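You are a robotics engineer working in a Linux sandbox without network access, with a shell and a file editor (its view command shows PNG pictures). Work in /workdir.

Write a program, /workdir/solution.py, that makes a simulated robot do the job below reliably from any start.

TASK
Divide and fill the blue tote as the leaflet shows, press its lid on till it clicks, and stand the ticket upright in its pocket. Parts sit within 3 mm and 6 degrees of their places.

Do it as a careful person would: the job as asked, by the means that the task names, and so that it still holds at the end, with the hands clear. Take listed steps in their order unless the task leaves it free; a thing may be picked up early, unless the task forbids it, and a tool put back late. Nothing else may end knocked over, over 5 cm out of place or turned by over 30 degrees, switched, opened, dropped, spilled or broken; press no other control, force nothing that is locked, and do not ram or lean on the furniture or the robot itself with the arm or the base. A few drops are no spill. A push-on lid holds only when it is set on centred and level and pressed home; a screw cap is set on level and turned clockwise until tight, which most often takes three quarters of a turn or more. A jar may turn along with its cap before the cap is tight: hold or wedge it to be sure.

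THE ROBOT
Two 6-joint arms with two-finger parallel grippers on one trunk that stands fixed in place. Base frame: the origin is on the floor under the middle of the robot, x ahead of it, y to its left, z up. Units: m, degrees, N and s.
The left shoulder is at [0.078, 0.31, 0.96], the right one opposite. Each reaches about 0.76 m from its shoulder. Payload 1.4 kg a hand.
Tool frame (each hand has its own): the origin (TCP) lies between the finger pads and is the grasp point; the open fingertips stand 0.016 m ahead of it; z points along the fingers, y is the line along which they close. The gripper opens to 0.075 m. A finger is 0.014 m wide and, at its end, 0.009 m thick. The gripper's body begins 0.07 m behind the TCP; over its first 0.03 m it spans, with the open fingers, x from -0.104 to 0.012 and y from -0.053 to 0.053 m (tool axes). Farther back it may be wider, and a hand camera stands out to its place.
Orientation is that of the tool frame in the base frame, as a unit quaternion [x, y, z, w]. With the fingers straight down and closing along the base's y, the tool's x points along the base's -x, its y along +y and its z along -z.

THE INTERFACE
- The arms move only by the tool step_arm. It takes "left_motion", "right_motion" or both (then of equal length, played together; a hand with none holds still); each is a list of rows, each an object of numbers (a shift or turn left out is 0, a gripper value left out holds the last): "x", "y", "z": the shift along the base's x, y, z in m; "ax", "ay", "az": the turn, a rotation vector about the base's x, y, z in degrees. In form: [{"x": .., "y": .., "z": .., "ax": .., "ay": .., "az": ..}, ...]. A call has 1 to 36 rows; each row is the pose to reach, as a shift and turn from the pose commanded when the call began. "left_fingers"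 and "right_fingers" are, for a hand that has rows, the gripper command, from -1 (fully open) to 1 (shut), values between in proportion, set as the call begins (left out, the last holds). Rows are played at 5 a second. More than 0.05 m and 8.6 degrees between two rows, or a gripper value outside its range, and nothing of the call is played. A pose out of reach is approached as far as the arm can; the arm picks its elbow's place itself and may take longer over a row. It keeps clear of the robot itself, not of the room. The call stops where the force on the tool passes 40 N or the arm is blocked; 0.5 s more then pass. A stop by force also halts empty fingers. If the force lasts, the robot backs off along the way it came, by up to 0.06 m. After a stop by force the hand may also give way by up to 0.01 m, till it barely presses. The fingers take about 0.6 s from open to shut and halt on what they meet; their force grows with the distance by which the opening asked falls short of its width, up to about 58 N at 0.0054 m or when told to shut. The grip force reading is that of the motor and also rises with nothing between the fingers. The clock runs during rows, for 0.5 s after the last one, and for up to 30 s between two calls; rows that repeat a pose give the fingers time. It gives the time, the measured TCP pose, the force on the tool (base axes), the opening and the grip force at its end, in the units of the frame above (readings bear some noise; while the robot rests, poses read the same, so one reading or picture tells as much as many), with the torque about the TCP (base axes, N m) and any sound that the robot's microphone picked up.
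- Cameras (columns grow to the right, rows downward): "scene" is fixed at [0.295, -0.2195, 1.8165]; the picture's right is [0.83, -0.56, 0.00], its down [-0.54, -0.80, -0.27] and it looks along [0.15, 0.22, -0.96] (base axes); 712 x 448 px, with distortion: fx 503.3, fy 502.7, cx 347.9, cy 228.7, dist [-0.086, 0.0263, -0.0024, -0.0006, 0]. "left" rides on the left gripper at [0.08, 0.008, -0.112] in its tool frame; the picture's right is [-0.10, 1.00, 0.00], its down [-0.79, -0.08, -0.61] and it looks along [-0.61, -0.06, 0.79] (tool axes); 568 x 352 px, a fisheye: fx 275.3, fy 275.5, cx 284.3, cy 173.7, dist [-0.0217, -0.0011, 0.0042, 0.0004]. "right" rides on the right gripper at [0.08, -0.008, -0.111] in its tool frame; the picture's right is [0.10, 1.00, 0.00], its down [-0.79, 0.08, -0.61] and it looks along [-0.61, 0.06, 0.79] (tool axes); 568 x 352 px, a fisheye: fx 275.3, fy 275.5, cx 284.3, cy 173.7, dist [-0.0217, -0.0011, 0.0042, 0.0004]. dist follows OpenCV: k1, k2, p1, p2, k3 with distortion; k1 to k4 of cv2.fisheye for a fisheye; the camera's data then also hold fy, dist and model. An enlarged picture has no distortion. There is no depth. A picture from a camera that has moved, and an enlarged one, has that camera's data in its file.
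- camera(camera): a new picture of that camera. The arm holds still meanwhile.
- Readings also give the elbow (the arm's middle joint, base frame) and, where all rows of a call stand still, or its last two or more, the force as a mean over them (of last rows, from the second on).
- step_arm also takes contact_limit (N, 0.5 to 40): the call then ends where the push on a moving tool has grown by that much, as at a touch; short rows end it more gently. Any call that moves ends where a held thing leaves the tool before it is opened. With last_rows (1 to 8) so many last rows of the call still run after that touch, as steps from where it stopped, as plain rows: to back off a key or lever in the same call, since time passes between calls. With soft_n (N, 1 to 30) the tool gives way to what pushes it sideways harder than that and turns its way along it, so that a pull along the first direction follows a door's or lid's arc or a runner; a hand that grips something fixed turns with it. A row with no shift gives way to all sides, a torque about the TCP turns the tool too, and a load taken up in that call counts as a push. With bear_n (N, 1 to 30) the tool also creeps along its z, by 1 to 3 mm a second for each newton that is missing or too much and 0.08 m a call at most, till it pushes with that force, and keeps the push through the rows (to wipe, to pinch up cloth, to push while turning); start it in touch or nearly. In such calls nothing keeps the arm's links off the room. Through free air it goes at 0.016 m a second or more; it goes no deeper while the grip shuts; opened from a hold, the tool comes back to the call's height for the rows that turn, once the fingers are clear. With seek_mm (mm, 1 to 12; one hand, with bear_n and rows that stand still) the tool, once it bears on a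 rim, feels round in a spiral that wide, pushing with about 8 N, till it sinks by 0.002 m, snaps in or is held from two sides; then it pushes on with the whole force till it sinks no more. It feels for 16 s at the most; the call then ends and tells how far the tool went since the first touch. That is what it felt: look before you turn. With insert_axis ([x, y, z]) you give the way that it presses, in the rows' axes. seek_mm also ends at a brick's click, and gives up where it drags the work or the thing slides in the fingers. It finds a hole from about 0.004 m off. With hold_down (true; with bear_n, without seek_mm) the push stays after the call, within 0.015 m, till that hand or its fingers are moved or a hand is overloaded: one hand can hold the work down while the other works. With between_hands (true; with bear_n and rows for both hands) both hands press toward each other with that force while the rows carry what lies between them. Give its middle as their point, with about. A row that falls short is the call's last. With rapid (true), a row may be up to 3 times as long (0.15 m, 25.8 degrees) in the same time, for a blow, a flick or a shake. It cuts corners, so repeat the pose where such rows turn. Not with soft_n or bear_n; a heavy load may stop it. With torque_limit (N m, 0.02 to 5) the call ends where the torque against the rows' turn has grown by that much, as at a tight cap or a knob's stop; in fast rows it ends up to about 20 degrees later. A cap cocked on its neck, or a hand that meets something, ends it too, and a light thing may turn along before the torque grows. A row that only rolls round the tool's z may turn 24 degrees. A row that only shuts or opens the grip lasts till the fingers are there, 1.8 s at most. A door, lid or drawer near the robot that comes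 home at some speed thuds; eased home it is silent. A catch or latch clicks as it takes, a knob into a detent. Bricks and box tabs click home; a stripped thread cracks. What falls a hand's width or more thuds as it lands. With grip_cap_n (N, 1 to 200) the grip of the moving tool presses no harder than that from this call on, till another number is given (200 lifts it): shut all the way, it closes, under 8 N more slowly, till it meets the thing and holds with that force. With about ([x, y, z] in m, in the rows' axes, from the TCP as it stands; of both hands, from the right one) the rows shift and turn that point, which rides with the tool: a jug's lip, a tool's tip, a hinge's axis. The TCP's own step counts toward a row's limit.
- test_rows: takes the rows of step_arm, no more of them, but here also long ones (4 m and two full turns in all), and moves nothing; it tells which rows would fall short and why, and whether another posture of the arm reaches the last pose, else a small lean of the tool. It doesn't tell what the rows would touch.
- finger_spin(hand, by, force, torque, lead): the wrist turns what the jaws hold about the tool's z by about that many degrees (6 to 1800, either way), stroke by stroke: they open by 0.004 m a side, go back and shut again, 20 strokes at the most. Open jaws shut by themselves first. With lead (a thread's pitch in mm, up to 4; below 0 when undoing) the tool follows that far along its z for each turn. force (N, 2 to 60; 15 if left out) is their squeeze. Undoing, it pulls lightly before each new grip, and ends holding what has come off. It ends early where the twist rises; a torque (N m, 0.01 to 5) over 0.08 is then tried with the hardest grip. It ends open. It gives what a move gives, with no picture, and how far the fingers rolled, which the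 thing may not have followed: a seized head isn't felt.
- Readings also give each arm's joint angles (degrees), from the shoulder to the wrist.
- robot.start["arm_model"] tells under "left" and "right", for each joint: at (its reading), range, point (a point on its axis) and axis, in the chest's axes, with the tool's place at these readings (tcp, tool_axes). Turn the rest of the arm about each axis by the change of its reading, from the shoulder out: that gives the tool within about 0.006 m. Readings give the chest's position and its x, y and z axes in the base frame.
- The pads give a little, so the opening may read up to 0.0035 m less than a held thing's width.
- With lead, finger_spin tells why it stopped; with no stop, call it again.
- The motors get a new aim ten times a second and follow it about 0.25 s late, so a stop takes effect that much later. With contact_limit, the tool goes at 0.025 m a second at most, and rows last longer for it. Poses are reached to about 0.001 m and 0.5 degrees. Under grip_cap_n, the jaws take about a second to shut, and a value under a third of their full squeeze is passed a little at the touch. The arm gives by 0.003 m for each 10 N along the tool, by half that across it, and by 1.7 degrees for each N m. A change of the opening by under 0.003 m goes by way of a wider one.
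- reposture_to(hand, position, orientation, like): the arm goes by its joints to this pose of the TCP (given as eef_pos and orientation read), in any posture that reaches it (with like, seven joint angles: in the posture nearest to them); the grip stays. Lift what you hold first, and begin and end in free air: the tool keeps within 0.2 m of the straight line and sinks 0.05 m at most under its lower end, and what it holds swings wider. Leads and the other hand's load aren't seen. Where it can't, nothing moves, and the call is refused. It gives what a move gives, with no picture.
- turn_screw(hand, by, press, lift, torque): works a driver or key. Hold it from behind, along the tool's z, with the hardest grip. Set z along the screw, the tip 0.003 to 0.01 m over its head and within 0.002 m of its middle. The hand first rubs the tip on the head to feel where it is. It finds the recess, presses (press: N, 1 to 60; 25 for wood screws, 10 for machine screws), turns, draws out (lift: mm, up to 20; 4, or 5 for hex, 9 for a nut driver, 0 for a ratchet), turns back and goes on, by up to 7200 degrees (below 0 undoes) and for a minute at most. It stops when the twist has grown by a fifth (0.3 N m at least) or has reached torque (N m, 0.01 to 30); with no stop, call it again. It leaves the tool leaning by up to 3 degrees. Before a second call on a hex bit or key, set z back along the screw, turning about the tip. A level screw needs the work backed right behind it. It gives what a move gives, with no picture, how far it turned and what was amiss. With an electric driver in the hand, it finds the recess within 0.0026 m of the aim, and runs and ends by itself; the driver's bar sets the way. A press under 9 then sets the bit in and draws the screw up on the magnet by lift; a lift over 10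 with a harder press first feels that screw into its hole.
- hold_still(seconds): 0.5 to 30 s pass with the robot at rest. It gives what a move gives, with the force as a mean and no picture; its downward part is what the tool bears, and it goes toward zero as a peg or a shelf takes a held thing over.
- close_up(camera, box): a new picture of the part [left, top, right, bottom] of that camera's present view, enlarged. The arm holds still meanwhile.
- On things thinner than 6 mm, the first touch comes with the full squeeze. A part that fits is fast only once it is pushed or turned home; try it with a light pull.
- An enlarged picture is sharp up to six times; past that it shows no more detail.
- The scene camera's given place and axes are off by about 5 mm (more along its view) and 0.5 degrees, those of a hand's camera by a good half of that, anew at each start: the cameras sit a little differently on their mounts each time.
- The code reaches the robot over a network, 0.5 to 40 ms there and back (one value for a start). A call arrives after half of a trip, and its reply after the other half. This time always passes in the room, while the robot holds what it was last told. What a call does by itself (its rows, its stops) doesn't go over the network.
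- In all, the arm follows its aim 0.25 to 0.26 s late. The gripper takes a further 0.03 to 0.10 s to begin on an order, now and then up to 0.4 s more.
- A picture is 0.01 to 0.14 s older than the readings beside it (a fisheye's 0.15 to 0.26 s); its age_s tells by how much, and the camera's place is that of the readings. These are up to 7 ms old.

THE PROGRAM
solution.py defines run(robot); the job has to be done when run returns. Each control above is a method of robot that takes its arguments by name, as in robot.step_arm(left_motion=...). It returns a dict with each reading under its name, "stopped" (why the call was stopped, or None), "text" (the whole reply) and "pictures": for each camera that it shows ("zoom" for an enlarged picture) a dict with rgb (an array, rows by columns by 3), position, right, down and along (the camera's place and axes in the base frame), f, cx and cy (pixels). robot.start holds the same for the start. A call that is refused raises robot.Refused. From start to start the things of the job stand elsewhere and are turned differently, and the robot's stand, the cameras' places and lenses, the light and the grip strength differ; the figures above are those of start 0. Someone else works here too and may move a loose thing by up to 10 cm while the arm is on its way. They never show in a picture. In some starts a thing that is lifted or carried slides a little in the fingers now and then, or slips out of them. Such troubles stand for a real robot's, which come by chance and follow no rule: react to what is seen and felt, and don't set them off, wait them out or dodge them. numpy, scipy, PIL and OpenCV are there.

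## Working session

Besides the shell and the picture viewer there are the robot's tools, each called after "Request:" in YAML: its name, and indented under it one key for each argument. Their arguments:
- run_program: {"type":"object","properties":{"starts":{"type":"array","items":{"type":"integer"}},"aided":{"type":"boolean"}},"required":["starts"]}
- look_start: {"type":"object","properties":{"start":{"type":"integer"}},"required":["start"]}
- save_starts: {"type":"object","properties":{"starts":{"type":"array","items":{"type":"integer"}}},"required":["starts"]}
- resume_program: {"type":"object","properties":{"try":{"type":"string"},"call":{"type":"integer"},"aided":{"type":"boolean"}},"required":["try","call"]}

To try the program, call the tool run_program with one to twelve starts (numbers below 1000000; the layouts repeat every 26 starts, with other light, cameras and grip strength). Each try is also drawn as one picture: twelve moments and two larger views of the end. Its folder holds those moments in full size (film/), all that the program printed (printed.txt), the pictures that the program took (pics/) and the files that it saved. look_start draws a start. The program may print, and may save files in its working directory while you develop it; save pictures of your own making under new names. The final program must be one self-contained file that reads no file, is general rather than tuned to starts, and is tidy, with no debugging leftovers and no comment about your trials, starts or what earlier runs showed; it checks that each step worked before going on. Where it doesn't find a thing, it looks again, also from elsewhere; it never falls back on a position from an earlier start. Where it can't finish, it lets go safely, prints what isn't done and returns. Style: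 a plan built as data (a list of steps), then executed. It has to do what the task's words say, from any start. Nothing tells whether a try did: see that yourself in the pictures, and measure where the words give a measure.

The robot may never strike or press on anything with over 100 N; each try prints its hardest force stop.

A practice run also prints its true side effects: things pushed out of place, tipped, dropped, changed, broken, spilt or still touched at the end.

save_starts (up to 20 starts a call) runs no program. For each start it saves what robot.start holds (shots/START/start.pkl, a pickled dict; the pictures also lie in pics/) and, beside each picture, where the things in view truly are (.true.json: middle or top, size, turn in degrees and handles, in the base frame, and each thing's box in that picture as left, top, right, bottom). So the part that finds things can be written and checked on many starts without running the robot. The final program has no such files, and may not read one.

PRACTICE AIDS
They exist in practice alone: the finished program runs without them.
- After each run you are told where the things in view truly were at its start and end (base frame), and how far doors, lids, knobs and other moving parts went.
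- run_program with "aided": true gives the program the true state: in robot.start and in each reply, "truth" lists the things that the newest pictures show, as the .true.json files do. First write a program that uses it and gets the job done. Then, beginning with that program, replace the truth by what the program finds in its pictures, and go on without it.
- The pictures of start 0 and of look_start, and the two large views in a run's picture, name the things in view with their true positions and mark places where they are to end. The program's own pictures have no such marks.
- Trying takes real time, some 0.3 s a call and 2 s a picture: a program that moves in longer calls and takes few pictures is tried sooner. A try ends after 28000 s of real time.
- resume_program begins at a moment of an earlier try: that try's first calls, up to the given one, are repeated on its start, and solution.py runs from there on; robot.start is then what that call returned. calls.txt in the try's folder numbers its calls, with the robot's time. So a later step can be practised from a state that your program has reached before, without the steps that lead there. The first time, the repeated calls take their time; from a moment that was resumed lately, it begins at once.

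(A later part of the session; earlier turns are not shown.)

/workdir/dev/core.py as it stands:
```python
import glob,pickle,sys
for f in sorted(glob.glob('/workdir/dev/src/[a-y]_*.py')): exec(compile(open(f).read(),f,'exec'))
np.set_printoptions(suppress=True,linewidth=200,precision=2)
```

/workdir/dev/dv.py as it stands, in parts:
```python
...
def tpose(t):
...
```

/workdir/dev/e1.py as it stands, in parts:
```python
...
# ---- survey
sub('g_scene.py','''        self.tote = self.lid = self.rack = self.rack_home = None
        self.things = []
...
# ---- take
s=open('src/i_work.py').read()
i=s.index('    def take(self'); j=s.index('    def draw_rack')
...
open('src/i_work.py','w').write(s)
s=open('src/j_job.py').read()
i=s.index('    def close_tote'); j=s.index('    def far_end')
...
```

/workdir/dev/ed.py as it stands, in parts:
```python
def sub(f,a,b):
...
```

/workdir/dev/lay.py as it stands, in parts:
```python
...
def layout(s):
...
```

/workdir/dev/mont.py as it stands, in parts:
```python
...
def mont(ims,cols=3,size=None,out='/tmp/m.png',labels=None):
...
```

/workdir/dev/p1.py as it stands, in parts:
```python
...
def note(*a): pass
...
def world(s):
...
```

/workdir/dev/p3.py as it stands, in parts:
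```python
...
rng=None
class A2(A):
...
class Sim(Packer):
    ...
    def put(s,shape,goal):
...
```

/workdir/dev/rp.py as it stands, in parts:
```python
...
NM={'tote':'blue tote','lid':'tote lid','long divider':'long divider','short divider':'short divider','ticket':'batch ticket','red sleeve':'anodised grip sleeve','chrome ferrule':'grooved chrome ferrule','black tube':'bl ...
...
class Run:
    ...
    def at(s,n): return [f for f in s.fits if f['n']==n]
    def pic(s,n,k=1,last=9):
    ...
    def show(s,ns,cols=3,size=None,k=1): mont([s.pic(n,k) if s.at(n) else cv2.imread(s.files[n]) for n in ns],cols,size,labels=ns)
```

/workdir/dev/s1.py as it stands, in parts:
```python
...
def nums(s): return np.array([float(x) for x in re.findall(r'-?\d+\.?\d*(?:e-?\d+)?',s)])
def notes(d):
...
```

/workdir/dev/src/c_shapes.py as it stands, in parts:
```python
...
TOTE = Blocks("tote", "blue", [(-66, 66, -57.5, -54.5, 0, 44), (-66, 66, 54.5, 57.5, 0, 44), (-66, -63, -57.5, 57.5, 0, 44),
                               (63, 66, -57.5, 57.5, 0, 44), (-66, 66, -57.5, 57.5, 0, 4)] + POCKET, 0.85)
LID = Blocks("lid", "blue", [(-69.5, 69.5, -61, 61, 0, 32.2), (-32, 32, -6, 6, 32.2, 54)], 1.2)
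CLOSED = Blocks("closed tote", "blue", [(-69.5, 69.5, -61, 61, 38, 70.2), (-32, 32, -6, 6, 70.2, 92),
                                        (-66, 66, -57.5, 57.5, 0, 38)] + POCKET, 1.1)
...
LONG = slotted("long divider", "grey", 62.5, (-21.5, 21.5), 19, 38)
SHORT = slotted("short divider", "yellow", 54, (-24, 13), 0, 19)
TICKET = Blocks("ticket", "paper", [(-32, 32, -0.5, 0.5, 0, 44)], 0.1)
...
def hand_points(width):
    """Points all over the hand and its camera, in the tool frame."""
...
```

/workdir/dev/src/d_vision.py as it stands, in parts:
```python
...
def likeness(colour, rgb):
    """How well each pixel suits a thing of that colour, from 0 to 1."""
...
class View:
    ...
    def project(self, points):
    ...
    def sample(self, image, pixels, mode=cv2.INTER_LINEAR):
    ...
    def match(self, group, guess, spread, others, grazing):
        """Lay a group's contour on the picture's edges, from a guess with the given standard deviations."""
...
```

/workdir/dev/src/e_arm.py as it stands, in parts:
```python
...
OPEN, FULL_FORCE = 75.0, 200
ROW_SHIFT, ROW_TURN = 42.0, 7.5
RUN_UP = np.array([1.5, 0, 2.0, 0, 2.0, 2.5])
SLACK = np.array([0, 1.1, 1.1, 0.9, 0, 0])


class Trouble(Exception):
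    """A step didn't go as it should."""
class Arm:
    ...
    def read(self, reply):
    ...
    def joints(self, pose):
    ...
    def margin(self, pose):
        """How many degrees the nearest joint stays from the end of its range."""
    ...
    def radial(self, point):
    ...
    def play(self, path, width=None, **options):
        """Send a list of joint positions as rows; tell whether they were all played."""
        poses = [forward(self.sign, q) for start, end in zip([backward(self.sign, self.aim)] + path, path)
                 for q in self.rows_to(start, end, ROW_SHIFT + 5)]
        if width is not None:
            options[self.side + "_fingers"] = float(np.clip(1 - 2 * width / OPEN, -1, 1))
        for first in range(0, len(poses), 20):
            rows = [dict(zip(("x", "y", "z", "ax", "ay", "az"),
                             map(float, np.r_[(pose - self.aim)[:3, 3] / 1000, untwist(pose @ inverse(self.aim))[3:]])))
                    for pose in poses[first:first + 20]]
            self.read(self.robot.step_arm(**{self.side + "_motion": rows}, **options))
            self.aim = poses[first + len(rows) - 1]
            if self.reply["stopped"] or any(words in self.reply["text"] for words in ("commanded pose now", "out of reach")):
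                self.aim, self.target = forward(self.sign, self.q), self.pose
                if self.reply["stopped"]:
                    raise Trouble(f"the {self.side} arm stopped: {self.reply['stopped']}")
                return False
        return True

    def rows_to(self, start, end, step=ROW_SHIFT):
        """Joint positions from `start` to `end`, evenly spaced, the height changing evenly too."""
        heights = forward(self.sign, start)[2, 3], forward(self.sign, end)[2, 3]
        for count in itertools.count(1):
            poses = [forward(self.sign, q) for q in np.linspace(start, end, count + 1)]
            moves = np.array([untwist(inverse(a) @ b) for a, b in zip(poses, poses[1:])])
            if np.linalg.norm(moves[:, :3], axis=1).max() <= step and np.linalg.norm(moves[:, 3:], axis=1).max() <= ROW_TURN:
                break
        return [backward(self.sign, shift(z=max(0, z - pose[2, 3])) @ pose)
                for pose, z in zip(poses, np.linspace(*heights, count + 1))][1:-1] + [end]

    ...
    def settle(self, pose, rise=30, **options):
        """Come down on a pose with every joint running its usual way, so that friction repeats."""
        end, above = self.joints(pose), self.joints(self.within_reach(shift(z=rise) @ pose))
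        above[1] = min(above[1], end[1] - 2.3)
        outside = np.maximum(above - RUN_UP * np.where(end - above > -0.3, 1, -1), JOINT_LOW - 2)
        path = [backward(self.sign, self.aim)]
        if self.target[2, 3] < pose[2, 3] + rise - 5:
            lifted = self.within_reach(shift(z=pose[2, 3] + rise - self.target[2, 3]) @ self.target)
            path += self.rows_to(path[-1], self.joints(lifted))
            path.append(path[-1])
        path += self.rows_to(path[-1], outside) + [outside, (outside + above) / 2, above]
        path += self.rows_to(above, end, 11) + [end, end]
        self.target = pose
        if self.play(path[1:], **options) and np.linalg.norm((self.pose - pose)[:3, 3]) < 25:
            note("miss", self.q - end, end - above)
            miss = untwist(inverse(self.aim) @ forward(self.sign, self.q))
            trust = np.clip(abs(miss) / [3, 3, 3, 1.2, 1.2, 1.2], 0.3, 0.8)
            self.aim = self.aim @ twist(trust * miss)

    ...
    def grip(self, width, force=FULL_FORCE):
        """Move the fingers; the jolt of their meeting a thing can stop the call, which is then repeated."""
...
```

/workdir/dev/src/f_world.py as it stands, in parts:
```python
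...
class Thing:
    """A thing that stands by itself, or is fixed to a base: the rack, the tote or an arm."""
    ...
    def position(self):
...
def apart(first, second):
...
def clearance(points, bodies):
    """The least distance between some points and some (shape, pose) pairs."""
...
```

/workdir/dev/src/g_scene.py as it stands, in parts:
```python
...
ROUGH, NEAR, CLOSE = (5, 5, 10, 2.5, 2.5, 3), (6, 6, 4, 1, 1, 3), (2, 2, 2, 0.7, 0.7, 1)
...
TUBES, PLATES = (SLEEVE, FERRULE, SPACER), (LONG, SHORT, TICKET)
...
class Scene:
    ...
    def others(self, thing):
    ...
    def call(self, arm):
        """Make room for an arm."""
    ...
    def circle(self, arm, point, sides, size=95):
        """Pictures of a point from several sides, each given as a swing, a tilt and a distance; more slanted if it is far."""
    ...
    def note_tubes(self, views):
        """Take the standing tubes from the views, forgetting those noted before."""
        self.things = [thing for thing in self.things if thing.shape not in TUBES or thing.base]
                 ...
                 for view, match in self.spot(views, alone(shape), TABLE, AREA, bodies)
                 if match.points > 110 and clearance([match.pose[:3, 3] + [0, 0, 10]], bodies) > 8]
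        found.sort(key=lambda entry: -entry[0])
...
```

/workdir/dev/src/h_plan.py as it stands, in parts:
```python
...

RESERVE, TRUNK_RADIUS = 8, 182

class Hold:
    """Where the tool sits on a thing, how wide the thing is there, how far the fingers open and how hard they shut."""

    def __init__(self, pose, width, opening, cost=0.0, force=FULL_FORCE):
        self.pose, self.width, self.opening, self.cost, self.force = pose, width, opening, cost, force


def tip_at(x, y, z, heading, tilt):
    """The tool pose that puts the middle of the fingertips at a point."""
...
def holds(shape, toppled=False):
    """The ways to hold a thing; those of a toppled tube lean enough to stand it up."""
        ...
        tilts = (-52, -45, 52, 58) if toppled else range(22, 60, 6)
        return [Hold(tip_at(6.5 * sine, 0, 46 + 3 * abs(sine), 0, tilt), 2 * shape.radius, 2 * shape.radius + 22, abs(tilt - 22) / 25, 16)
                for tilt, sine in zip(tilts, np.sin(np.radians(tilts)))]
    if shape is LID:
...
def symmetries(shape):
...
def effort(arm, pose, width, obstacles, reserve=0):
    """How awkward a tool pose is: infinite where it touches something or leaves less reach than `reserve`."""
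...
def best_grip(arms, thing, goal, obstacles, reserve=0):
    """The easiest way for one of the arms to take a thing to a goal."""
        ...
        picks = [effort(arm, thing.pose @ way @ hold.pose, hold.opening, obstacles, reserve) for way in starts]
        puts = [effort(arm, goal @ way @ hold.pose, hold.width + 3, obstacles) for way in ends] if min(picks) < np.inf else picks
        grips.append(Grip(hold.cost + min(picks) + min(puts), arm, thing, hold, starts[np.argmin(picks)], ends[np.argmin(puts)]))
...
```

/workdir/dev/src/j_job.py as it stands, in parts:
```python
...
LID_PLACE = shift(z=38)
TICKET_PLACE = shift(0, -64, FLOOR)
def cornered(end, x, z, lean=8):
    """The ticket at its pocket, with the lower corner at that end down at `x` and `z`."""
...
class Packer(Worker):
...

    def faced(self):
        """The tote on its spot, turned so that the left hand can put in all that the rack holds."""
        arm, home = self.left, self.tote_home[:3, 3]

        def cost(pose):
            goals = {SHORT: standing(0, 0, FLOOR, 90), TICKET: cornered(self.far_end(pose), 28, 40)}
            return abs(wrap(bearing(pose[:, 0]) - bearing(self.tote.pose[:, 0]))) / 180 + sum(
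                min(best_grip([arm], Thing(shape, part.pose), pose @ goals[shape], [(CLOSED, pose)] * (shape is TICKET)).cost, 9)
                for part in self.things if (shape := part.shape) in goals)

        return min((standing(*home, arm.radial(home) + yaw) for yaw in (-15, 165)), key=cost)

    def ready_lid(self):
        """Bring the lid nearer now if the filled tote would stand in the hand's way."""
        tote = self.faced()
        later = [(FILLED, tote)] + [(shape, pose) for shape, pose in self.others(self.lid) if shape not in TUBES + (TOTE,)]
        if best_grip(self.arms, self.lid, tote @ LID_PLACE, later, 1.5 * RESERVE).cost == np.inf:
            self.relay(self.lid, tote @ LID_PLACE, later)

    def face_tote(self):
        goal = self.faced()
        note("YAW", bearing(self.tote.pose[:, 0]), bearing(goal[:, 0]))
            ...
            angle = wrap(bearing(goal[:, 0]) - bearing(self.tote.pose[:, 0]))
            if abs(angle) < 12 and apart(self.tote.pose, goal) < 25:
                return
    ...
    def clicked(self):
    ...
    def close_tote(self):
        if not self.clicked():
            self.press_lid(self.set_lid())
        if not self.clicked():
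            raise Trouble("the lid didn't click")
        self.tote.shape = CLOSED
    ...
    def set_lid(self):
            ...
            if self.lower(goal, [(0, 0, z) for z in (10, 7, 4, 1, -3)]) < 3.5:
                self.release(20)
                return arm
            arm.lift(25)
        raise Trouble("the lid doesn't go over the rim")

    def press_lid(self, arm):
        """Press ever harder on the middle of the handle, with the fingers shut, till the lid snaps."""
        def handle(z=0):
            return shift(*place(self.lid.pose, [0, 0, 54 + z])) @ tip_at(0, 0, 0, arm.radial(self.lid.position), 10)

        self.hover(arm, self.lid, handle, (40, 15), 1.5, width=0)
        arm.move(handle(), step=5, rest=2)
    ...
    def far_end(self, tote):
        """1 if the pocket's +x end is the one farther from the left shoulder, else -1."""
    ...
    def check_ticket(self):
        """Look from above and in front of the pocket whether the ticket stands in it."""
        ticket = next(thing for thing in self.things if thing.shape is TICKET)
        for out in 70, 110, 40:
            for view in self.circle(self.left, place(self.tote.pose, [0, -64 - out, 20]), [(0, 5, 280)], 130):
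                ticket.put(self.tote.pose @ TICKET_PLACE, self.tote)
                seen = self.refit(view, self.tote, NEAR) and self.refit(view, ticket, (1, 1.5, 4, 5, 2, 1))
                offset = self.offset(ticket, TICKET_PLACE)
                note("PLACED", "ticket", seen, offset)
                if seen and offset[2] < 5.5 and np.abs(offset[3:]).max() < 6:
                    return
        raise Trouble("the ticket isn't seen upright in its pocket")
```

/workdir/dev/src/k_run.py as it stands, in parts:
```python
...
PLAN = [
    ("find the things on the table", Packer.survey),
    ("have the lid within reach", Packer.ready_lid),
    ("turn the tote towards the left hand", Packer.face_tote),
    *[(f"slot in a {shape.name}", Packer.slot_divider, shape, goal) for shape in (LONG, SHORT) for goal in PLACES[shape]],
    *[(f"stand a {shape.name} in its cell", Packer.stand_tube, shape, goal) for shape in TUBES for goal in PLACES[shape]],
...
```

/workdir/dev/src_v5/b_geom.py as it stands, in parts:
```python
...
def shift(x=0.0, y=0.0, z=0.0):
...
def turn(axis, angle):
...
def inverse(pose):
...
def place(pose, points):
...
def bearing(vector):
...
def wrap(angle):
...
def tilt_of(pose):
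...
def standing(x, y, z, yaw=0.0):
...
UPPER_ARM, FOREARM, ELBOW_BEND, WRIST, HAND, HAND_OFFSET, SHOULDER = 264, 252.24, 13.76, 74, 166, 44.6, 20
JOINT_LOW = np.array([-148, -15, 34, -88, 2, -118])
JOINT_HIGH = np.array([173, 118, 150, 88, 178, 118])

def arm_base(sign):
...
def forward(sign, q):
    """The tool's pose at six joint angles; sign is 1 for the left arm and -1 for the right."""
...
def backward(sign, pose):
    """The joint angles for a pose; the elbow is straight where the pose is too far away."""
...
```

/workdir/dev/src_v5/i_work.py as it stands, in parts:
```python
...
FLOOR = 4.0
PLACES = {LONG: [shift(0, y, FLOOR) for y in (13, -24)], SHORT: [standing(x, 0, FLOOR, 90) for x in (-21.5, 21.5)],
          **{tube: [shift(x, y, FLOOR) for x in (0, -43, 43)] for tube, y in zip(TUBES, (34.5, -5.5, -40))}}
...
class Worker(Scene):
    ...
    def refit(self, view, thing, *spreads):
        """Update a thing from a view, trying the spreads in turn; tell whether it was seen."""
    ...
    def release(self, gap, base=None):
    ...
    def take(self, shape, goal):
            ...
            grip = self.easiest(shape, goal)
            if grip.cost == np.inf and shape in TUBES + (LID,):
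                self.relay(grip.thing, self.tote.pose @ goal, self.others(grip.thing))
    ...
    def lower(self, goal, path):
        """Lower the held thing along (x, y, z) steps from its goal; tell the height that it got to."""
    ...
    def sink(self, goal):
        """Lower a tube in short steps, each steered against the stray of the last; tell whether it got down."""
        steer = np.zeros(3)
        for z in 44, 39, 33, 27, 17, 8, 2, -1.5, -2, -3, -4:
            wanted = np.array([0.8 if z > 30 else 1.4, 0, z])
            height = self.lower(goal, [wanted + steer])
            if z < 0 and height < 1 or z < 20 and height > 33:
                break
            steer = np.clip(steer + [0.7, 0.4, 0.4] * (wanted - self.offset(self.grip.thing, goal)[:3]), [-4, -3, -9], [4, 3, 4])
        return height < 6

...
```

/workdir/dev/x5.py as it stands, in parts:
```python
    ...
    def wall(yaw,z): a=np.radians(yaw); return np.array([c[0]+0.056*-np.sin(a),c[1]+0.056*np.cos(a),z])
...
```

```bash
cd /workdir/dev; cp -r src src_v6; cat > s5.py <<'E'
from p1 import *
from s1 import notes
for d in sorted(sum([glob.glob('/workdir/runs/%s*'%a) for a in sys.argv[1:]],[])):
    try: R=Run(d.split('/')[-1])
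    except Exception as e: continue
    s=int(d.split('start')[-1]); L=layout(s%26)
    F=[f for f in R.fits if tuple(f['spread'])==(3,3,4,1.5,1.5,5) and f['n']<20 and len(f['O'])>3]
    if not F: continue
    seen=set(); G=[]
    for f in F:
        key=(f['n'],f['name'],tuple(np.round(f['guess'][:2,3])))
        if key not in seen and f['score']>0.4 and f['points']>110 and clearance([f['pose'][:3,3]+[0,0,10]],f['O'])>8: G.append(f)
        seen.add(key)
    for f in G: f['m']=f['score']*f['points']/(f['points']+100)+0.1*(f['name']=='red sleeve')
    G.sort(key=lambda f:-f['m']); out=[]
    T=[(a.name,tpose(t)) for a in TUBES for t in L.get(NM[a.name],[])]
    while G:
        same=[f for f in G if apart(f['pose'],G[0]['pose'])<28]; G=[f for f in G if not any(f is g for g in same)]
        sh=max([a.name for a in TUBES],key=lambda a:sum(f['m']**3 for f in same if f['name']==a))
        k=[f for f in same if f['name']==sh]; t=min(T,key=lambda t:apart(t[1],k[0]['pose']))
        ok='' if apart(t[1],k[0]['pose'])<40 and t[0]==sh else '!'+t[0][0] if apart(t[1],k[0]['pose'])<40 else 'G'
        out.append('%s%s%d/%d/%d'%(ok and '['+ok+']',sh[0],100*k[0]['m'],len({f['n'] for f in k}),100*sum(f['m']**3 for f in k))+('(%d,%d)'%tuple(k[0]['pose'][:2,3]) if ok and len(out)<11 else ''))
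    print(s,' '.join(out[:13]))
E
python3 s5.py 027 029 030 031 032 | cut -c1-260; python3 - <<'E'
from p1 import *
D=[]
for s in range(26):
    w=world(s); D.append([max(min(np.hypot(*(t.position-arm_base(k))[:2]) for k in (1,-1)) for t in w.things if t.shape in TUBES),min(t.position[0] for t in w.things if t.shape in TUBES),max(t.position[0] for t in w.things if t.shape in TUBES),min(t.position[1] for t in w.things if t.shape in TUBES),max(t.position[1] for t in w.things if t.shape in TUBES),*w.tote.position[:2],*w.lid.position[:2]])
print(np.min(D,0),np.max(D,0))
E
```

```text
52 r61/2/44 r60/3/56 r55/2/27 b47/2/18 b45/4/25 c45/3/22 b45/3/21 c43/1/8 c41/5/29
55 r62/2/41 r59/5/86 r57/4/59 c45/4/27 c43/1/8 b42/2/12 b42/2/10 b39/3/16 c37/2/9 [G]c26/1/1(813,207)
62 r58/3/50 r54/3/32 b48/3/25 c43/4/24 c43/4/29 c42/3/14 b40/3/16 r38/1/5 b36/2/9
74 r63/4/90 r60/2/40 r56/2/30 c47/3/28 c46/4/32 c46/4/36 b42/2/11 b41/4/17 b40/3/13
75 r65/4/91 r64/4/90 r56/2/26 b49/2/16 c46/2/16 b44/4/23 c44/2/16 b42/4/14 c40/3/15
29 r59/2/37 r57/4/55 r56/3/47 b46/2/12 c45/4/27 b43/2/13 c41/1/6 c37/2/8 b36/3/12 [G]c27/2/7(830,225)
52 r60/2/44 r59/3/53 r56/2/28 b48/2/19 b46/4/29 c46/3/22 b46/4/26 c41/3/17 c41/5/28
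55 r62/2/41 r60/4/64 r59/4/72 c43/4/27 b43/2/10 c42/1/7 b41/2/11 b40/3/17 c36/2/8 [G]c25/1/1(838,223)
62 r60/3/52 r56/2/25 b47/3/24 c44/3/15 c43/4/30 b43/3/16 c43/4/23 r41/1/7 b40/2/11
74 r63/4/89 r59/2/39 r56/2/31 c45/3/25 c45/4/34 c44/4/32 b42/3/13 b40/2/11 b40/4/16
1 r63/4/69 r60/3/42 r56/5/71 b50/3/20 c49/4/29 c47/4/29 c46/3/18 b44/2/11 b35/3/11 [G]c25/1/1(767,446)
11 r64/4/81 r62/4/57 r54/3/32 c45/2/17 c43/4/27 c43/2/12 b40/2/13 b39/1/6 b38/2/11
13 r63/4/87 r62/3/60 r52/1/14 b49/3/27 b47/2/20 c45/2/14 c43/3/21 c42/2/14 b42/1/7
2 r57/2/38 r52/2/26 r47/2/20 b44/3/21 c43/1/8 b42/4/23 c42/2/12 b40/3/14 c38/2/8 [G]c27/2/3(830,237)
4 r62/4/83 r57/4/59 r50/3/32 c43/2/13 c41/3/18 c41/3/17 b40/2/9 b38/4/18 b36/3/10
5 r62/1/24 r61/3/55 r58/3/56 c50/4/33 b50/3/25 b48/1/11 c48/3/22 b46/2/18 c42/3/17
6 r63/3/46 r56/3/36 r54/4/52 c48/3/19 c47/1/10 b46/3/23 b45/3/23 b44/3/16 c36/2/8
8 r64/2/49 r63/4/71 r55/2/33 b48/2/15 b46/4/27 c45/4/22 c43/3/22 b37/4/18 c36/1/4
105 r65/4/91 r61/5/97 r60/3/60 c49/4/40 c46/4/34 c45/3/26 b42/3/16 b40/2/8 b39/3/15
106 r57/2/36 r55/2/33 r54/2/31 c45/2/15 b45/3/21 b44/2/12 c42/1/7 b41/4/25 c35/1/4
108 r63/4/80 r59/4/61 r56/3/37 b47/4/24 b47/2/14 b46/4/25 c45/2/14 c43/2/11 c43/3/18
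109 r61/3/60 r59/1/21 r58/3/55 b48/4/33 c47/3/24 c45/4/28 b45/2/16 b44/2/15 c42/4/23
111 r59/3/54 r55/3/34 r48/2/19 b45/2/17 b44/2/13 c43/4/20 b42/4/29 c36/1/4 c29/1/2
117 r64/4/86 r63/3/60 r48/1/11 c47/2/13 c43/2/14 b42/3/15 b42/2/13 c41/3/20 b38/1/5 [G]c25/1/1(761,232)
123 r62/2/48 r59/2/39 r52/2/28 b45/2/16 c45/4/25 c43/4/29 b42/3/20 b42/1/7 c41/3/17
128 r62/4/76 r61/4/67 r61/4/66 b51/2/18 b45/4/23 c43/5/35 c40/4/24 b39/3/12 [G]c25/1/1(846,428) [G]c25/1/1(731,161)
[ 503.62  224.    496.   -427.   -137.    301.57  -30.83  355.    -38.  ] [ 709.71  406.    760.   -157.    356.    492.49  199.2   662.    210.  ]
```

```bash
cd /workdir/dev; grep -n "go\|PLACED ticket\|TAKE ticket" ../runs/032_start109/notes.txt | tail -14 | cut -c1-150; python3 - <<'E'
from s1 import *
ims=[];L=[]
for run in ('032_start109','032_start108','032_start123','029_start74','029_start55'):
    R=Run(run); n=max(f['n'] for f in R.fits if f['name']=='ticket'); f=R.at(n)[-1]
    print(run,n,f['score'],f['points']); ims.append(R.pic(n,1,2)); L.append(run)
mont(ims,3,labels=L)
E
```

```text
372:#457 TAKE ticket left 0 3.7
387:#473 go [   4.3    0.2   42.9  127.3 -126.7   -1.2]
388:#474 go (22, 17) [-23.7 -67.5  16.7  40.1 -66.5  21.6] [ 5.7 -4.3  1.1] [0.4, 0.3, 1.3]
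389:#475 go (22, 17) [-26.8 -59.2  15.2  37.  -59.7  20.2] [ 5.4 -4.6 -0.2] [0.9, 1.5, 1.3]
390:#476 go (38, 15) [-39.  -59.6  10.5  24.7 -60.1  15.9] [ 5.3 -4.8 -0.2] [-3.9, 2.5, 0.3]
391:#477 go (34, 8, 1.5) [-35.5 -61.5   0.   28.2 -61.5   5.6] [ 4.3 -4.9  0.2] [5.8, -0.5, 0.8]
392:#478 go True [-35.6 -62.3  -1.1  28.1 -62.2   4.5]
394:#482 PLACED ticket False [ 0.  0.  0.  0. -0.  0.]
396:#484 PLACED ticket False [ 0.  0.  0. -0. -0. -0.]
398:#486 PLACED ticket False [ 0.  0.  0.  0.  0. -0.]
401:#488 PLACED ticket True [ 0.5  3.1 -0.6  1.6  1.   0.2]
032_start109 488 0.8485827312570463 64
032_start108 508 0.9669329783384027 95
032_start123 467 0.8548833291584212 83
029_start74 654 0.7280214606078544 87
029_start55 1022 1.0 75
```

View /tmp/m.png

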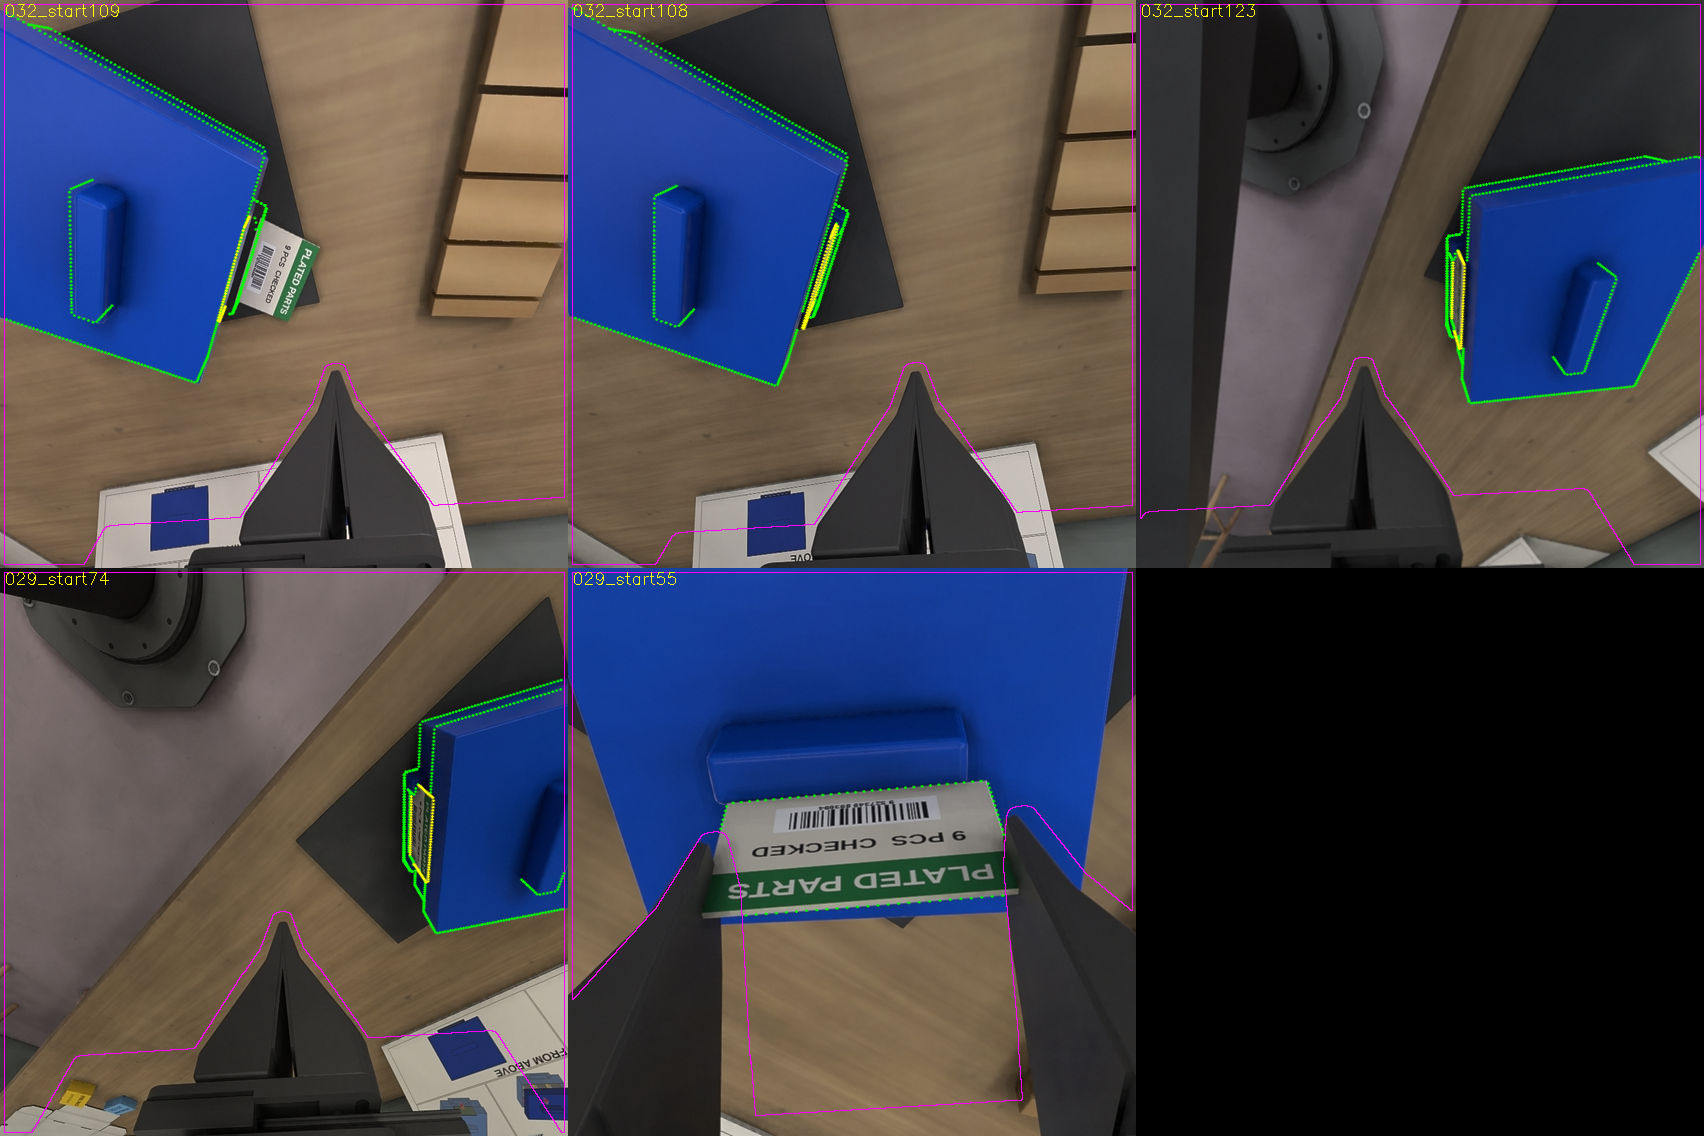

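```bash
cd /workdir/dev; python3 - <<'E'
from ed import sub
# joint limits
sub('b_geom.py','''JOINT_LOW = np.array([-148, -15, 34, -88, 2, -118])
JOINT_HIGH = np.array([173, 118, 150, 88, 178, 118])''','''JOINT_LOW = np.array([-148, -15, 34, -88, 2, -113])
JOINT_HIGH = np.array([72, 118, 150, 87, 178, 113])''')
sub('e_arm.py','''        poses = [forward(self.sign, q) for start, end in zip([backward(self.sign, self.aim)] + path, path)
                 for q in self.rows_to(start, end, ROW_SHIFT + 5)]''','''        path = list(np.clip(path, JOINT_LOW - OVERRUN, JOINT_HIGH + OVERRUN))
        poses = [forward(self.sign, q) for start, end in zip([backward(self.sign, self.aim)] + path, path)
                 for q in self.rows_to(start, end, ROW_SHIFT + 5)]''')
sub('e_arm.py','''SLACK = np.array([0, 1.1, 1.1, 0.9, 0, 0])''','''SLACK = np.array([0, 1.1, 1.1, 0.9, 0, 0])
OVERRUN = np.array([5, 2, 4, 2, 2, 3])''')
sub('e_arm.py','''        outside = np.maximum(above - RUN_UP * np.where(end - above > -0.3, 1, -1), JOINT_LOW - 2)''','''        outside = above - RUN_UP * np.where(end - above > -0.3, 1, -1)''')
sub('e_arm.py','''        return [backward(self.sign, shift(z=max(0, z - pose[2, 3])) @ pose)
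                for pose, z in zip(poses, np.linspace(*heights, count + 1))][1:-1] + [end]''','''        return [backward(self.sign, shift(z=max(0, z - pose[2, 3])) @ pose).clip(JOINT_LOW - OVERRUN, JOINT_HIGH + OVERRUN)
                for pose, z in zip(poses, np.linspace(*heights, count + 1))][1:-1] + [end]''')
# ghosts
sub('g_scene.py','''                 if match.points > 110 and clearance([match.pose[:3, 3] + [0, 0, 10]], bodies) > 8]''',
'''                 if match.points > 110 and match.merit > 0.3 and clearance([match.pose[:3, 3] + [0, 0, 10]], bodies) > 8]''')
# holds
sub('h_plan.py','''    """Where the tool sits on a thing, how wide the thing is there, how far the fingers open and how hard they shut."""

    def __init__(self, pose, width, opening, cost=0.0, force=FULL_FORCE):
        self.pose, self.width, self.opening, self.cost, self.force = pose, width, opening, cost, force''',
'''    """Where the tool sits on a thing, how wide the thing is there, how far the fingers open and how hard they shut.

    The thing is let go `fall` above its goal.
    """

    def __init__(self, pose, width, opening, cost=0.0, force=FULL_FORCE, fall=0.0):
        self.pose, self.width, self.opening, self.cost, self.force, self.fall = pose, width, opening, cost, force, fall''')
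sub('h_plan.py','''        return [Hold(tip_at(6.5 * sine, 0, 46 + 3 * abs(sine), 0, tilt), 2 * shape.radius, 2 * shape.radius + 22, abs(tilt - 22) / 25, 16)
                for tilt, sine in zip(tilts, np.sin(np.radians(tilts)))]''',
'''        return [Hold(tip_at(6.5 * sine, 0, 46 + 3 * abs(sine) - deeper, 0, tilt), 2 * shape.radius, 2 * shape.radius + 22,
                     abs(tilt - 22) / 25 + AWKWARD * (tilt < 0) - deeper / 5, 16, max(0, deeper - 2))
                for tilt, sine in zip(tilts, np.sin(np.radians(tilts))) for deeper in (0, 8)]''')
sub('h_plan.py','RESERVE, TRUNK_RADIUS = 8, 182','RESERVE, TRUNK_RADIUS, AWKWARD = 8, 182, 30')
sub('h_plan.py','''        puts = [effort(arm, goal @ way @ hold.pose, hold.width + 3, obstacles) for way in ends] if min(picks) < np.inf else picks''',
'''        end = shift(z=hold.fall) @ goal
        puts = [effort(arm, end @ way @ hold.pose, hold.width + 3, obstacles) for way in ends] if min(picks) < np.inf else picks''')
sub('i_work.py','''            if grip.cost == np.inf and shape in TUBES + (LID,):''','''            if grip.cost > AWKWARD and shape in TUBES + (LID,):''')
sub('i_work.py','''        """Lower a tube in short steps, each steered against the stray of the last; tell whether it got down."""
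        steer = np.zeros(3)
        for z in 44, 39, 33, 27, 17, 8, 2, -1.5, -2, -3, -4:
            wanted = np.array([0.8 if z > 30 else 1.4, 0, z])
            height = self.lower(goal, [wanted + steer])
            if z < 0 and height < 1 or z < 20 and height > 33:
                break
            steer = np.clip(steer + [0.7, 0.4, 0.4] * (wanted - self.offset(self.grip.thing, goal)[:3]), [-4, -3, -9], [4, 3, 4])
        return height < 6''',
'''        """Lower a tube in short steps, each steered against the stray of the last, as far as it or the fingers go."""
        tube, steer = self.grip.thing, np.zeros(3)
        least = TOTE.height + 1 - FLOOR - place(inverse(tube.local), hand_points(self.grip.hold.width))[:, 2].min()
        for z in 44, 39, 33, 27, 17, 9, 2, -1.5, -2, -3, -4:
            wanted = np.array([0.8 if z > 30 else 1.4, 0, max(z, least)])
            height = self.lower(goal, [wanted + steer])
            if z < 0 and height < max(least + 2, 1) or z < 20 and height > 33:
                break
            steer = np.clip(steer + [0.7, 0.4, 0.4] * (wanted - self.offset(tube, goal)[:3]), [-4, -3, -9], [4, 3, 4])
        return height < max(least, 0) + 6''')
# lid
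sub('j_job.py','''        if not self.clicked():
            self.press_lid(self.set_lid())
        if not self.clicked():
            raise Trouble("the lid didn't click")''','''        if not self.lid.in_place:
            self.set_lid()
        if not self.clicked():
            self.press_lid()
        if not self.clicked():
            self.lid.in_place = False
            raise Trouble("the lid didn't click")''')
sub('j_job.py','''                self.release(20)
                return arm
''','''                self.release(20)
                lid.in_place = True
                return
''')
sub('j_job.py','''    def press_lid(self, arm):
        """Press ever harder on the middle of the handle, with the fingers shut, till the lid snaps."""
        def handle(z=0):
            return shift(*place(self.lid.pose, [0, 0, 54 + z])) @ tip_at(0, 0, 0, arm.radial(self.lid.position), 10)

''','''    def press_lid(self):
        """Press ever harder on the middle of the handle, with the fingers shut, till the lid snaps."""
        def touching(arm, tilt, z=0):
            return shift(*place(self.lid.pose, [0, 0, 54 + z])) @ tip_at(0, 0, 0, arm.radial(self.lid.position), tilt)

        arm, tilt = min(itertools.product(self.arms, (10, 20, 30, 40)),
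                        key=lambda way: effort(way[0], touching(*way), 0, [], 2 * RESERVE) + way[1] / 25)
        handle = functools.partial(touching, arm, tilt)
        self.call(arm)
''')
sub('j_job.py','''        """Look from above and in front of the pocket whether the ticket stands in it."""
        ticket = next(thing for thing in self.things if thing.shape is TICKET)
        for out in 70, 110, 40:
            for view in self.circle(self.left, place(self.tote.pose, [0, -64 - out, 20]), [(0, 5, 280)], 130):
                ticket.put(self.tote.pose @ TICKET_PLACE, self.tote)
                seen = self.refit(view, self.tote, NEAR) and self.refit(view, ticket, (1, 1.5, 4, 5, 2, 1))
                offset = self.offset(ticket, TICKET_PLACE)
                note("PLACED", "ticket", seen, offset)
                if seen and offset[2] < 5.5 and np.abs(offset[3:]).max() < 6:
                    return''','''        """Look at the pocket's front to see whether the ticket stands in it and hides the blue wall."""
        ticket = next(thing for thing in self.things if thing.shape is TICKET)
        face = [[(x, 0, z) for x in range(-24, 25, 6) for z in (24, 30, 36)]]
        inward = np.sign(wrap(bearing(self.tote.pose[:, 1]) - self.left.radial(self.tote.position)))
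        for swing, tilt in (60, 15), (45, 25), (75, 5):
            for view in self.circle(self.left, place(self.tote.pose, [0, -50, 20]), [(inward * swing, tilt, 270)], 100):
                ticket.put(self.tote.pose @ TICKET_PLACE, self.tote)
                seen = self.refit(view, self.tote, NEAR) and self.refit(view, ticket, (1, 1.5, 4, 5, 2, 1))
                offset = self.offset(ticket, TICKET_PLACE)
                blue = likeness("blue", view.sample(view.rgb, view.project(place(ticket.pose, face))[0])).mean()
                note("PLACED", "ticket", seen, offset, blue)
                if seen and blue < 0.4 and offset[2] < 5.5 and np.abs(offset[3:]).max() < 6:
                    return''')
E
sh build.sh xa.py; cat core.py | head; python3 lint.py | grep -v "unused local"; python3 p3.py "range(26)" | cut -c1-110
```

```text
1556 solution.py
import glob,pickle,sys
for f in sorted(glob.glob('/workdir/dev/src/[a-y]_*.py')): exec(compile(open(f).read(),f,'exec'))
np.set_printoptions(suppress=True,linewidth=200,precision=2)
unused globals ['save', 'restore']
Still running in the background as job /tmp/bash_jobs.1000/7908f4793052 (pid 8185).
```

```bash
sleep 200; cat /tmp/bash_jobs.1000/7908f4793052/stdout; ps aux | grep p3.py | head -2
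```

```text
1556 solution.py
import glob,pickle,sys
for f in sorted(glob.glob('/workdir/dev/src/[a-y]_*.py')): exec(compile(open(f).read(),f,'exec'))
np.set_printoptions(suppress=True,linewidth=200,precision=2)
unused globals ['save', 'restore']
0 ok max 5.1@3 ['RELAY:lid', 'DRAW:2'] 26s
1 ok max 4.4@3 [] 18s
2 ok max 4.7@3 [] 24s
3 ok max 4.5@3 [] 25s
4 ok max 4.6@3 [] 22s
5 ok max 4.4@3 [] 28s
6 ok max 4.7@2 [] 22s
7 ok max 5.4@9 [] 27s
8 ok max 4.8@2 [] 23s
9 ok max 4.7@3 ['DRAW:3'] 24s
10 FAIL the short divider is out of reach step 2 max 3.1@1 [] 1s
11 ok max 5.5@12 [] 31s
12 ok max 4.4@3 [] 31s
13 ok max 5.4@3 [] 29s
14 ok max 4.6@3 [] 33s
15 ok max 4.6@3 [] 30s
16 ok max 4.7@2 [] 29s
17 ok max 4.5@3 [] 28s
18 ok max 4.6@3 [] 29s
19 ok max 5.0@3 [] 23s
20 ok max 4.5@3 [] 27s
21 ok max 4.6@3 [] 24s
22 ok max 4.9@3 ['DRAW:3', 'RELAY:red sleeve'] 31s
23 ok max 5.8@3 ['DRAW:7'] 19s
24 ok max 4.9@2 ['DRAW:3'] 29s
25 ok max 5.6@3 ['DRAW:4'] 21s
agent     8219  0.0  0.0   4320  2680 ?        S    12:53   0:00 grep p3.py
```

```bash
cd /workdir/dev; cat > p8.py <<'E'
from p3 import *
import p3
seed=int(sys.argv[1]); p3.rng=rng=np.random.default_rng(seed); w=world(seed); w.__class__=Sim
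core.note=lambda *a: print(*a)
for a in w.arms: a.__class__=A2; a.offset=rng.normal(0,1.2,6)
w.ready_lid(); w.face_tote()
for st in PLAN[3:5]: w.put(*st[2:])
print('tote',show(w.tote.pose),'rack',show(w.rack.pose),w.left.offset)
for t in w.things:
  if t.shape is SHORT:
    for arm in w.arms:
      for h in holds(SHORT):
        p=t.pose@h.pose; g=w.tote.pose@PLACES[SHORT][0]@h.pose
        if arm.margin(p)>-6: print(arm.side,round(180-tilt_of(h.pose)),np.round(arm.joints(p)),'%.1f'%effort(arm,p,24,w.others(t)),np.round(arm.joints(g)),'%.1f'%effort(arm,g,6,w.others(t)))
E
python3 p8.py 10
```

```text
YAW -90.0 -41.42927944184437
TAKE long divider left 10 3.0
TAKE long divider left 10 3.1
tote [480.78  89.74 743.     0.     0.   -45.32] rack [ 565.    336.    746.      0.      0.   -105.39] [-1.32 -0.87 -0.94  0.32 -0.3   0.15]
left 20 [   8.   72.   44.   62.  110. -100.] 2.2 [17. 65. 57. 69. 73. 59.] inf
left 10 [   5.   74.   36.   69.  100. -102.] inf [20. 58. 67. 61. 81. 63.] inf
left 30 [  4.  71.  40.  63. 119.  75.] 2.5 [  21.   59.   63.   73.   63. -119.] inf
left 40 [  7.  69.  47.  57. 130.  77.] 2.1 [  18.   67.   51.   85.   56. -125.] inf
```

```bash
cd /workdir/dev; cat >> p8.py <<'E'
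arm=w.left
for t in [t for t in w.things if t.shape is SHORT][:1]:
  for G in PLACES[SHORT]:
    for h in holds(SHORT):
        g=w.tote.pose@G@h.pose; pts=place(g,hand_points(6))
        print(round(180-tilt_of(h.pose)),np.round(arm.joints(g)),'%.1f'%arm.margin(g),[(s.name[:4],round(clearance(pts,[(s,p)]),1)) for s,p in w.others(t) if clearance(pts,[(s,p)])<5],'%.1f'%effort(arm,g,6,w.others(t)))
E
python3 p8.py 10 | tail -28 | head -14
```

```text
20 [17. 65. 57. 69. 73. 59.] 17.7 [('long', np.float64(-0.4)), ('long', np.float64(0.4))] inf
10 [20. 58. 67. 61. 81. 63.] 26.1 [('long', np.float64(0.2)), ('long', np.float64(2.1))] inf
0 [23. 53. 75. 54. 90. 66.] 32.9 [('long', np.float64(3.6)), ('long', np.float64(4.0))] 3.0
10 [ 27.  49.  81.  48. 100.  70.] 38.6 [('long', np.float64(4.1))] 2.9
20 [ 31.  46.  86.  44. 109.  73.] 40.2 [('long', np.float64(3.1))] 3.3
30 [ 34.  45.  89.  40. 120.  76.] 37.3 [('long', np.float64(3.0))] 3.3
40 [ 38.  45.  92.  37. 130.  79.] 33.9 [('long', np.float64(0.1))] inf
20 [ 40.  48.  91.  40. 110. -98.] 15.3 [('tote', np.float64(4.3)), ('long', np.float64(0.4)), ('long', np.float64(-0.4))] inf
10 [  36.   47.   88.   44.  100. -101.] 12.1 [('long', np.float64(2.1)), ('long', np.float64(0.2))] inf
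0 [  32.   47.   85.   49.   90. -104.] 8.5 [('long', np.float64(4.0)), ('long', np.float64(3.6))] 3.6
10 [  29.   50.   79.   56.   81. -109.] 4.5 [('long', np.float64(4.1))] 3.7
20 [  25.   53.   72.   63.   72. -113.] -0.2 [('long', np.float64(3.1))] inf
30 [  21.   59.   63.   73.   63. -119.] -5.6 [('long', np.float64(3.0))] inf
40 [  18.   67.   51.   85.   56. -125.] -12.2 [('long', np.float64(0.1))] inf
```

```bash
cd /workdir/dev; python3 - <<'E'
from s1 import *
for d in sorted(glob.glob('/workdir/runs/03[02]_*')):
    N=notes(d); y=[nums(r) for n,k,r in N if k=='YAW']
    if not y: continue
    fits,c=pickle.load(open(d+'/log.pkl','rb')); n0=[n for n,k,r in N if k=='TAKE'][0]
    f=[f for f in fits if f['group'][0][0]=='tote' and f['view']['n']>n0]
    if f: print(d[-6:],np.round(y[-1]),round(wrap(bearing(f[0]['pose'][:,0])-y[-1][1]),1),end=' | ')
E
cat > p9.py <<'E'
from p1 import *
for s in eval(sys.argv[1]):
    w=world(s); arm=w.left; home=w.tote_home[:3,3]; row=[]
    for base in 0,180:
      for yaw in range(-35,26,10):
        pose=standing(*home,arm.radial(home)+base+yaw)
        L=[(LONG,pose@g) for g in PLACES[LONG]]+[(TOTE,pose)]
        a=max(best_grip([arm],Thing(SHORT,p.pose),pose@g,L).cost for p in w.things if p.shape is SHORT for g in PLACES[SHORT])
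        b=[best_grip([arm],Thing(TICKET,p.pose),pose@cornered(w.far_end(pose),28,20),[(CLOSED,pose)]).cost for p in w.things if p.shape is TICKET][0]
        c=min(h.cost+effort(m,pose@LID_PLACE@e@h.pose,h.width,[]) for m in w.arms for h in holds(LID)[:6] for e in symmetries(LID))
        row.append(''.join('-' if v==np.inf else '%d'%min(9,v) for v in (a,b,c)))
      row.append('|')
    print('%2d'%s,' '.join(row),np.round(home[:2]))
E
python3 p9.py "range(26)"
```

```text
tart29 [-95. -53.] 0.6 | tart52 [ 14. -53.] -1.7 | tart55 [-94. -54.] 2.3 | tart61 [ 62. 149.] -2.5 | tart62 [-93. -43.] 0.1 | tart74 [ 69. -32.] 0.9 | art105 [ -4. 145.] -0.1 | art106 [ -5. 127.] -2.2 | art108 [129. 143.] -0.9 | art109 [ 91. 142.] 1.8 | art111 [-60. 119.] -3.8 | art117 [ -7. 111.] -2.4 | art123 [121. -63.] 1.6 | art128 [ 19. -31.] 0.5 |  0 541 541 531 641 6-1 --1 --1 | --1 --1 --1 6-1 641 531 541 | [450.   4.]
 1 -41 541 441 431 431 431 431 | 431 431 431 431 431 431 541 | [348. 194.]
 2 461 4-1 431 431 431 431 431 | 431 431 431 431 431 431 431 | [372.  68.]
 3 441 441 431 431 431 531 541 | 5-1 541 531 431 431 431 431 | [385.  44.]
 4 541 531 431 431 431 431 431 | 441 431 431 431 431 431 531 | [426. 149.]
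 5 541 531 431 431 431 431 431 | 4-1 431 431 431 431 431 531 | [432. 140.]
 6 441 431 431 431 431 431 431 | 431 431 431 431 431 431 431 | [383.  71.]
 7 4-- 5-- 5-2 4-2 4-1 431 431 | 53- 53- 532 432 431 431 431 | [312.  48.]
 8 441 461 431 431 431 431 431 | 431 431 431 431 431 431 441 | [336. 179.]
 9 -41 -31 -31 -31 -31 -31 -31 | -31 -31 -31 -31 -31 -31 -31 | [428. 183.]
10 -41 -41 -31 -41 --1 --1 --1 | --1 --1 --1 --1 -41 -31 -41 | [482.  90.]
11 4-1 4-1 4-1 4-1 431 431 431 | 431 431 431 431 431 431 431 | [326. 147.]
12 -51 5-1 441 431 431 431 431 | 431 431 431 431 431 431 541 | [362. 111.]
13 --- 6-- 5-2 4-2 4-1 441 431 | 53- 63- 532 432 431 431 431 | [302.  -8.]
14 4-1 4-1 451 441 431 441 4-1 | 4-1 4-1 441 431 431 431 431 | [367.  -7.]
15 4-- 5-4 5-1 4-1 431 431 431 | 43- 434 431 431 431 531 531 | [337.  20.]
16 4-1 4-1 4-1 431 431 431 431 | 431 431 431 431 431 431 431 | [361.  79.]
17 441 441 441 431 431 541 6-1 | --1 6-1 541 431 431 431 441 | [405.  38.]
18 441 431 431 431 431 431 431 | 431 431 431 431 431 431 431 | [387. 128.]
19 4-1 5-1 541 441 431 4-1 4-1 | 4-1 4-1 4-1 431 431 531 431 | [371. -31.]
20 4-1 4-1 441 431 431 431 431 | 431 431 431 431 431 431 431 | [355. 122.]
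21 441 431 431 431 431 531 441 | 4-1 441 531 431 431 431 431 | [444. 136.]
22 -41 -31 -31 -31 -31 -41 --1 | --1 --1 -41 -31 -31 -31 -31 | [482. 173.]
23 -41 -41 -41 -41 -41 --1 --1 | --1 --1 --1 -41 -41 -41 -41 | [492. 178.]
24 -31 -31 -31 -31 -31 -31 -31 | -31 -31 -31 -31 -31 -31 -31 | [389. 199.]
25 -41 -41 -31 -31 -31 -31 -41 | --1 -41 -31 -31 -31 -31 -41 | [436. 113.]
```

```bash
cd /workdir/dev; python3 - <<'E'
from ed import sub
s=open('src/j_job.py').read()
a=s.index('    def faced(self):'); b=s.index('    def ready_lid(self):')
s=s[:a]+'''    def faced(self):
        """The tote on its spot, turned so that the left hand can put in all that the rack holds, and the lid can go on."""
        arm, home = self.left, self.tote_home[:3, 3]
        short, ticket = (next(part for part in self.things if part.shape is shape) for shape in (SHORT, TICKET))
        nearer = shift(*place(turn("z", arm.radial(short.position)), [-20, 0, 0]))

        @functools.cache
        def cost(yaw):
            pose = standing(*home, yaw)
            longs = [(LONG, pose @ goal) for goal in PLACES[LONG]]
            return np.minimum([
                best_grip([arm], Thing(SHORT, nearer @ short.pose), pose @ PLACES[SHORT][0], longs).cost,
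                best_grip([arm], Thing(SHORT, nearer @ short.pose), pose @ PLACES[SHORT][1], longs).cost,
                best_grip([arm], ticket, pose @ cornered(self.far_end(pose), 28, 20), [(CLOSED, pose)]).cost,
                best_grip(self.arms, Thing(LID, pose @ LID_PLACE), pose @ LID_PLACE, []).cost / 2], 12).sum()

        yaws = [round(arm.radial(home)) + side + yaw for side in (0, 180) for yaw in range(-20, 21, 5)]
        return standing(*home, min(yaws, key=lambda yaw: max(cost(yaw - 5), cost(yaw + 5))
                                   + abs(wrap(yaw - bearing(self.tote.pose[:, 0]))) / 180))

'''+s[b:]
s=s.replace('abs(angle) < 12 and','abs(angle) < 6 and')
open('src/j_job.py','w').write(s)
E
python3 - <<'E'
import os; os.chdir('/workdir/dev')
from p1 import *
import time
for s in range(26):
    w=world(s); t=time.time(); g=w.faced(); print(s,round(wrap(bearing(g[:,0])-w.left.radial(g[:,3]))),'%.1fs'%(time.time()-t),end=' | ')
E
python3 p8.py 10 | head -8
```

```text
0 -20 1.4s | 1 15 1.5s | 2 20 2.3s | 3 -20 2.4s | 4 160 1.7s | 5 20 1.7s | 6 160 1.8s | 7 20 1.7s | 8 20 1.8s | 9 160 1.2s | 10 -20 0.8s | 11 20 1.1s | 12 160 0.9s | 13 -165 1.2s | 14 -170 1.6s | 15 20 1.5s | 16 160 1.5s | 17 -165 0.9s | 18 20 1.7s | 19 180 1.4s | 20 160 1.2s | 21 -20 1.6s | 22 -20 1.6s | 23 5 0.6s | 24 20 1.7s | 25 -20 1.4s | YAW -90.0 -46.0
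TAKE long divider left 10 3.1
TAKE long divider left 10 3.2
tote [480.78  89.74 743.     0.     0.   -49.89] rack [ 565.    336.    746.      0.      0.   -105.39] [-1.32 -0.87 -0.94  0.32 -0.3   0.15]
left 20 [   8.   72.   44.   62.  110. -100.] 2.2 [17. 68. 51. 73. 74. 54.] inf
left 10 [   5.   74.   36.   69.  100. -102.] inf [20. 60. 64. 63. 82. 58.] inf
left 30 [  4.  71.  40.  63. 119.  75.] 2.5 [  21.   61.   60.   77.   65. -124.] inf
left 40 [  7.  69.  47.  57. 130.  77.] 2.1 [  19.   71.   43.   91.   58. -130.] inf
```

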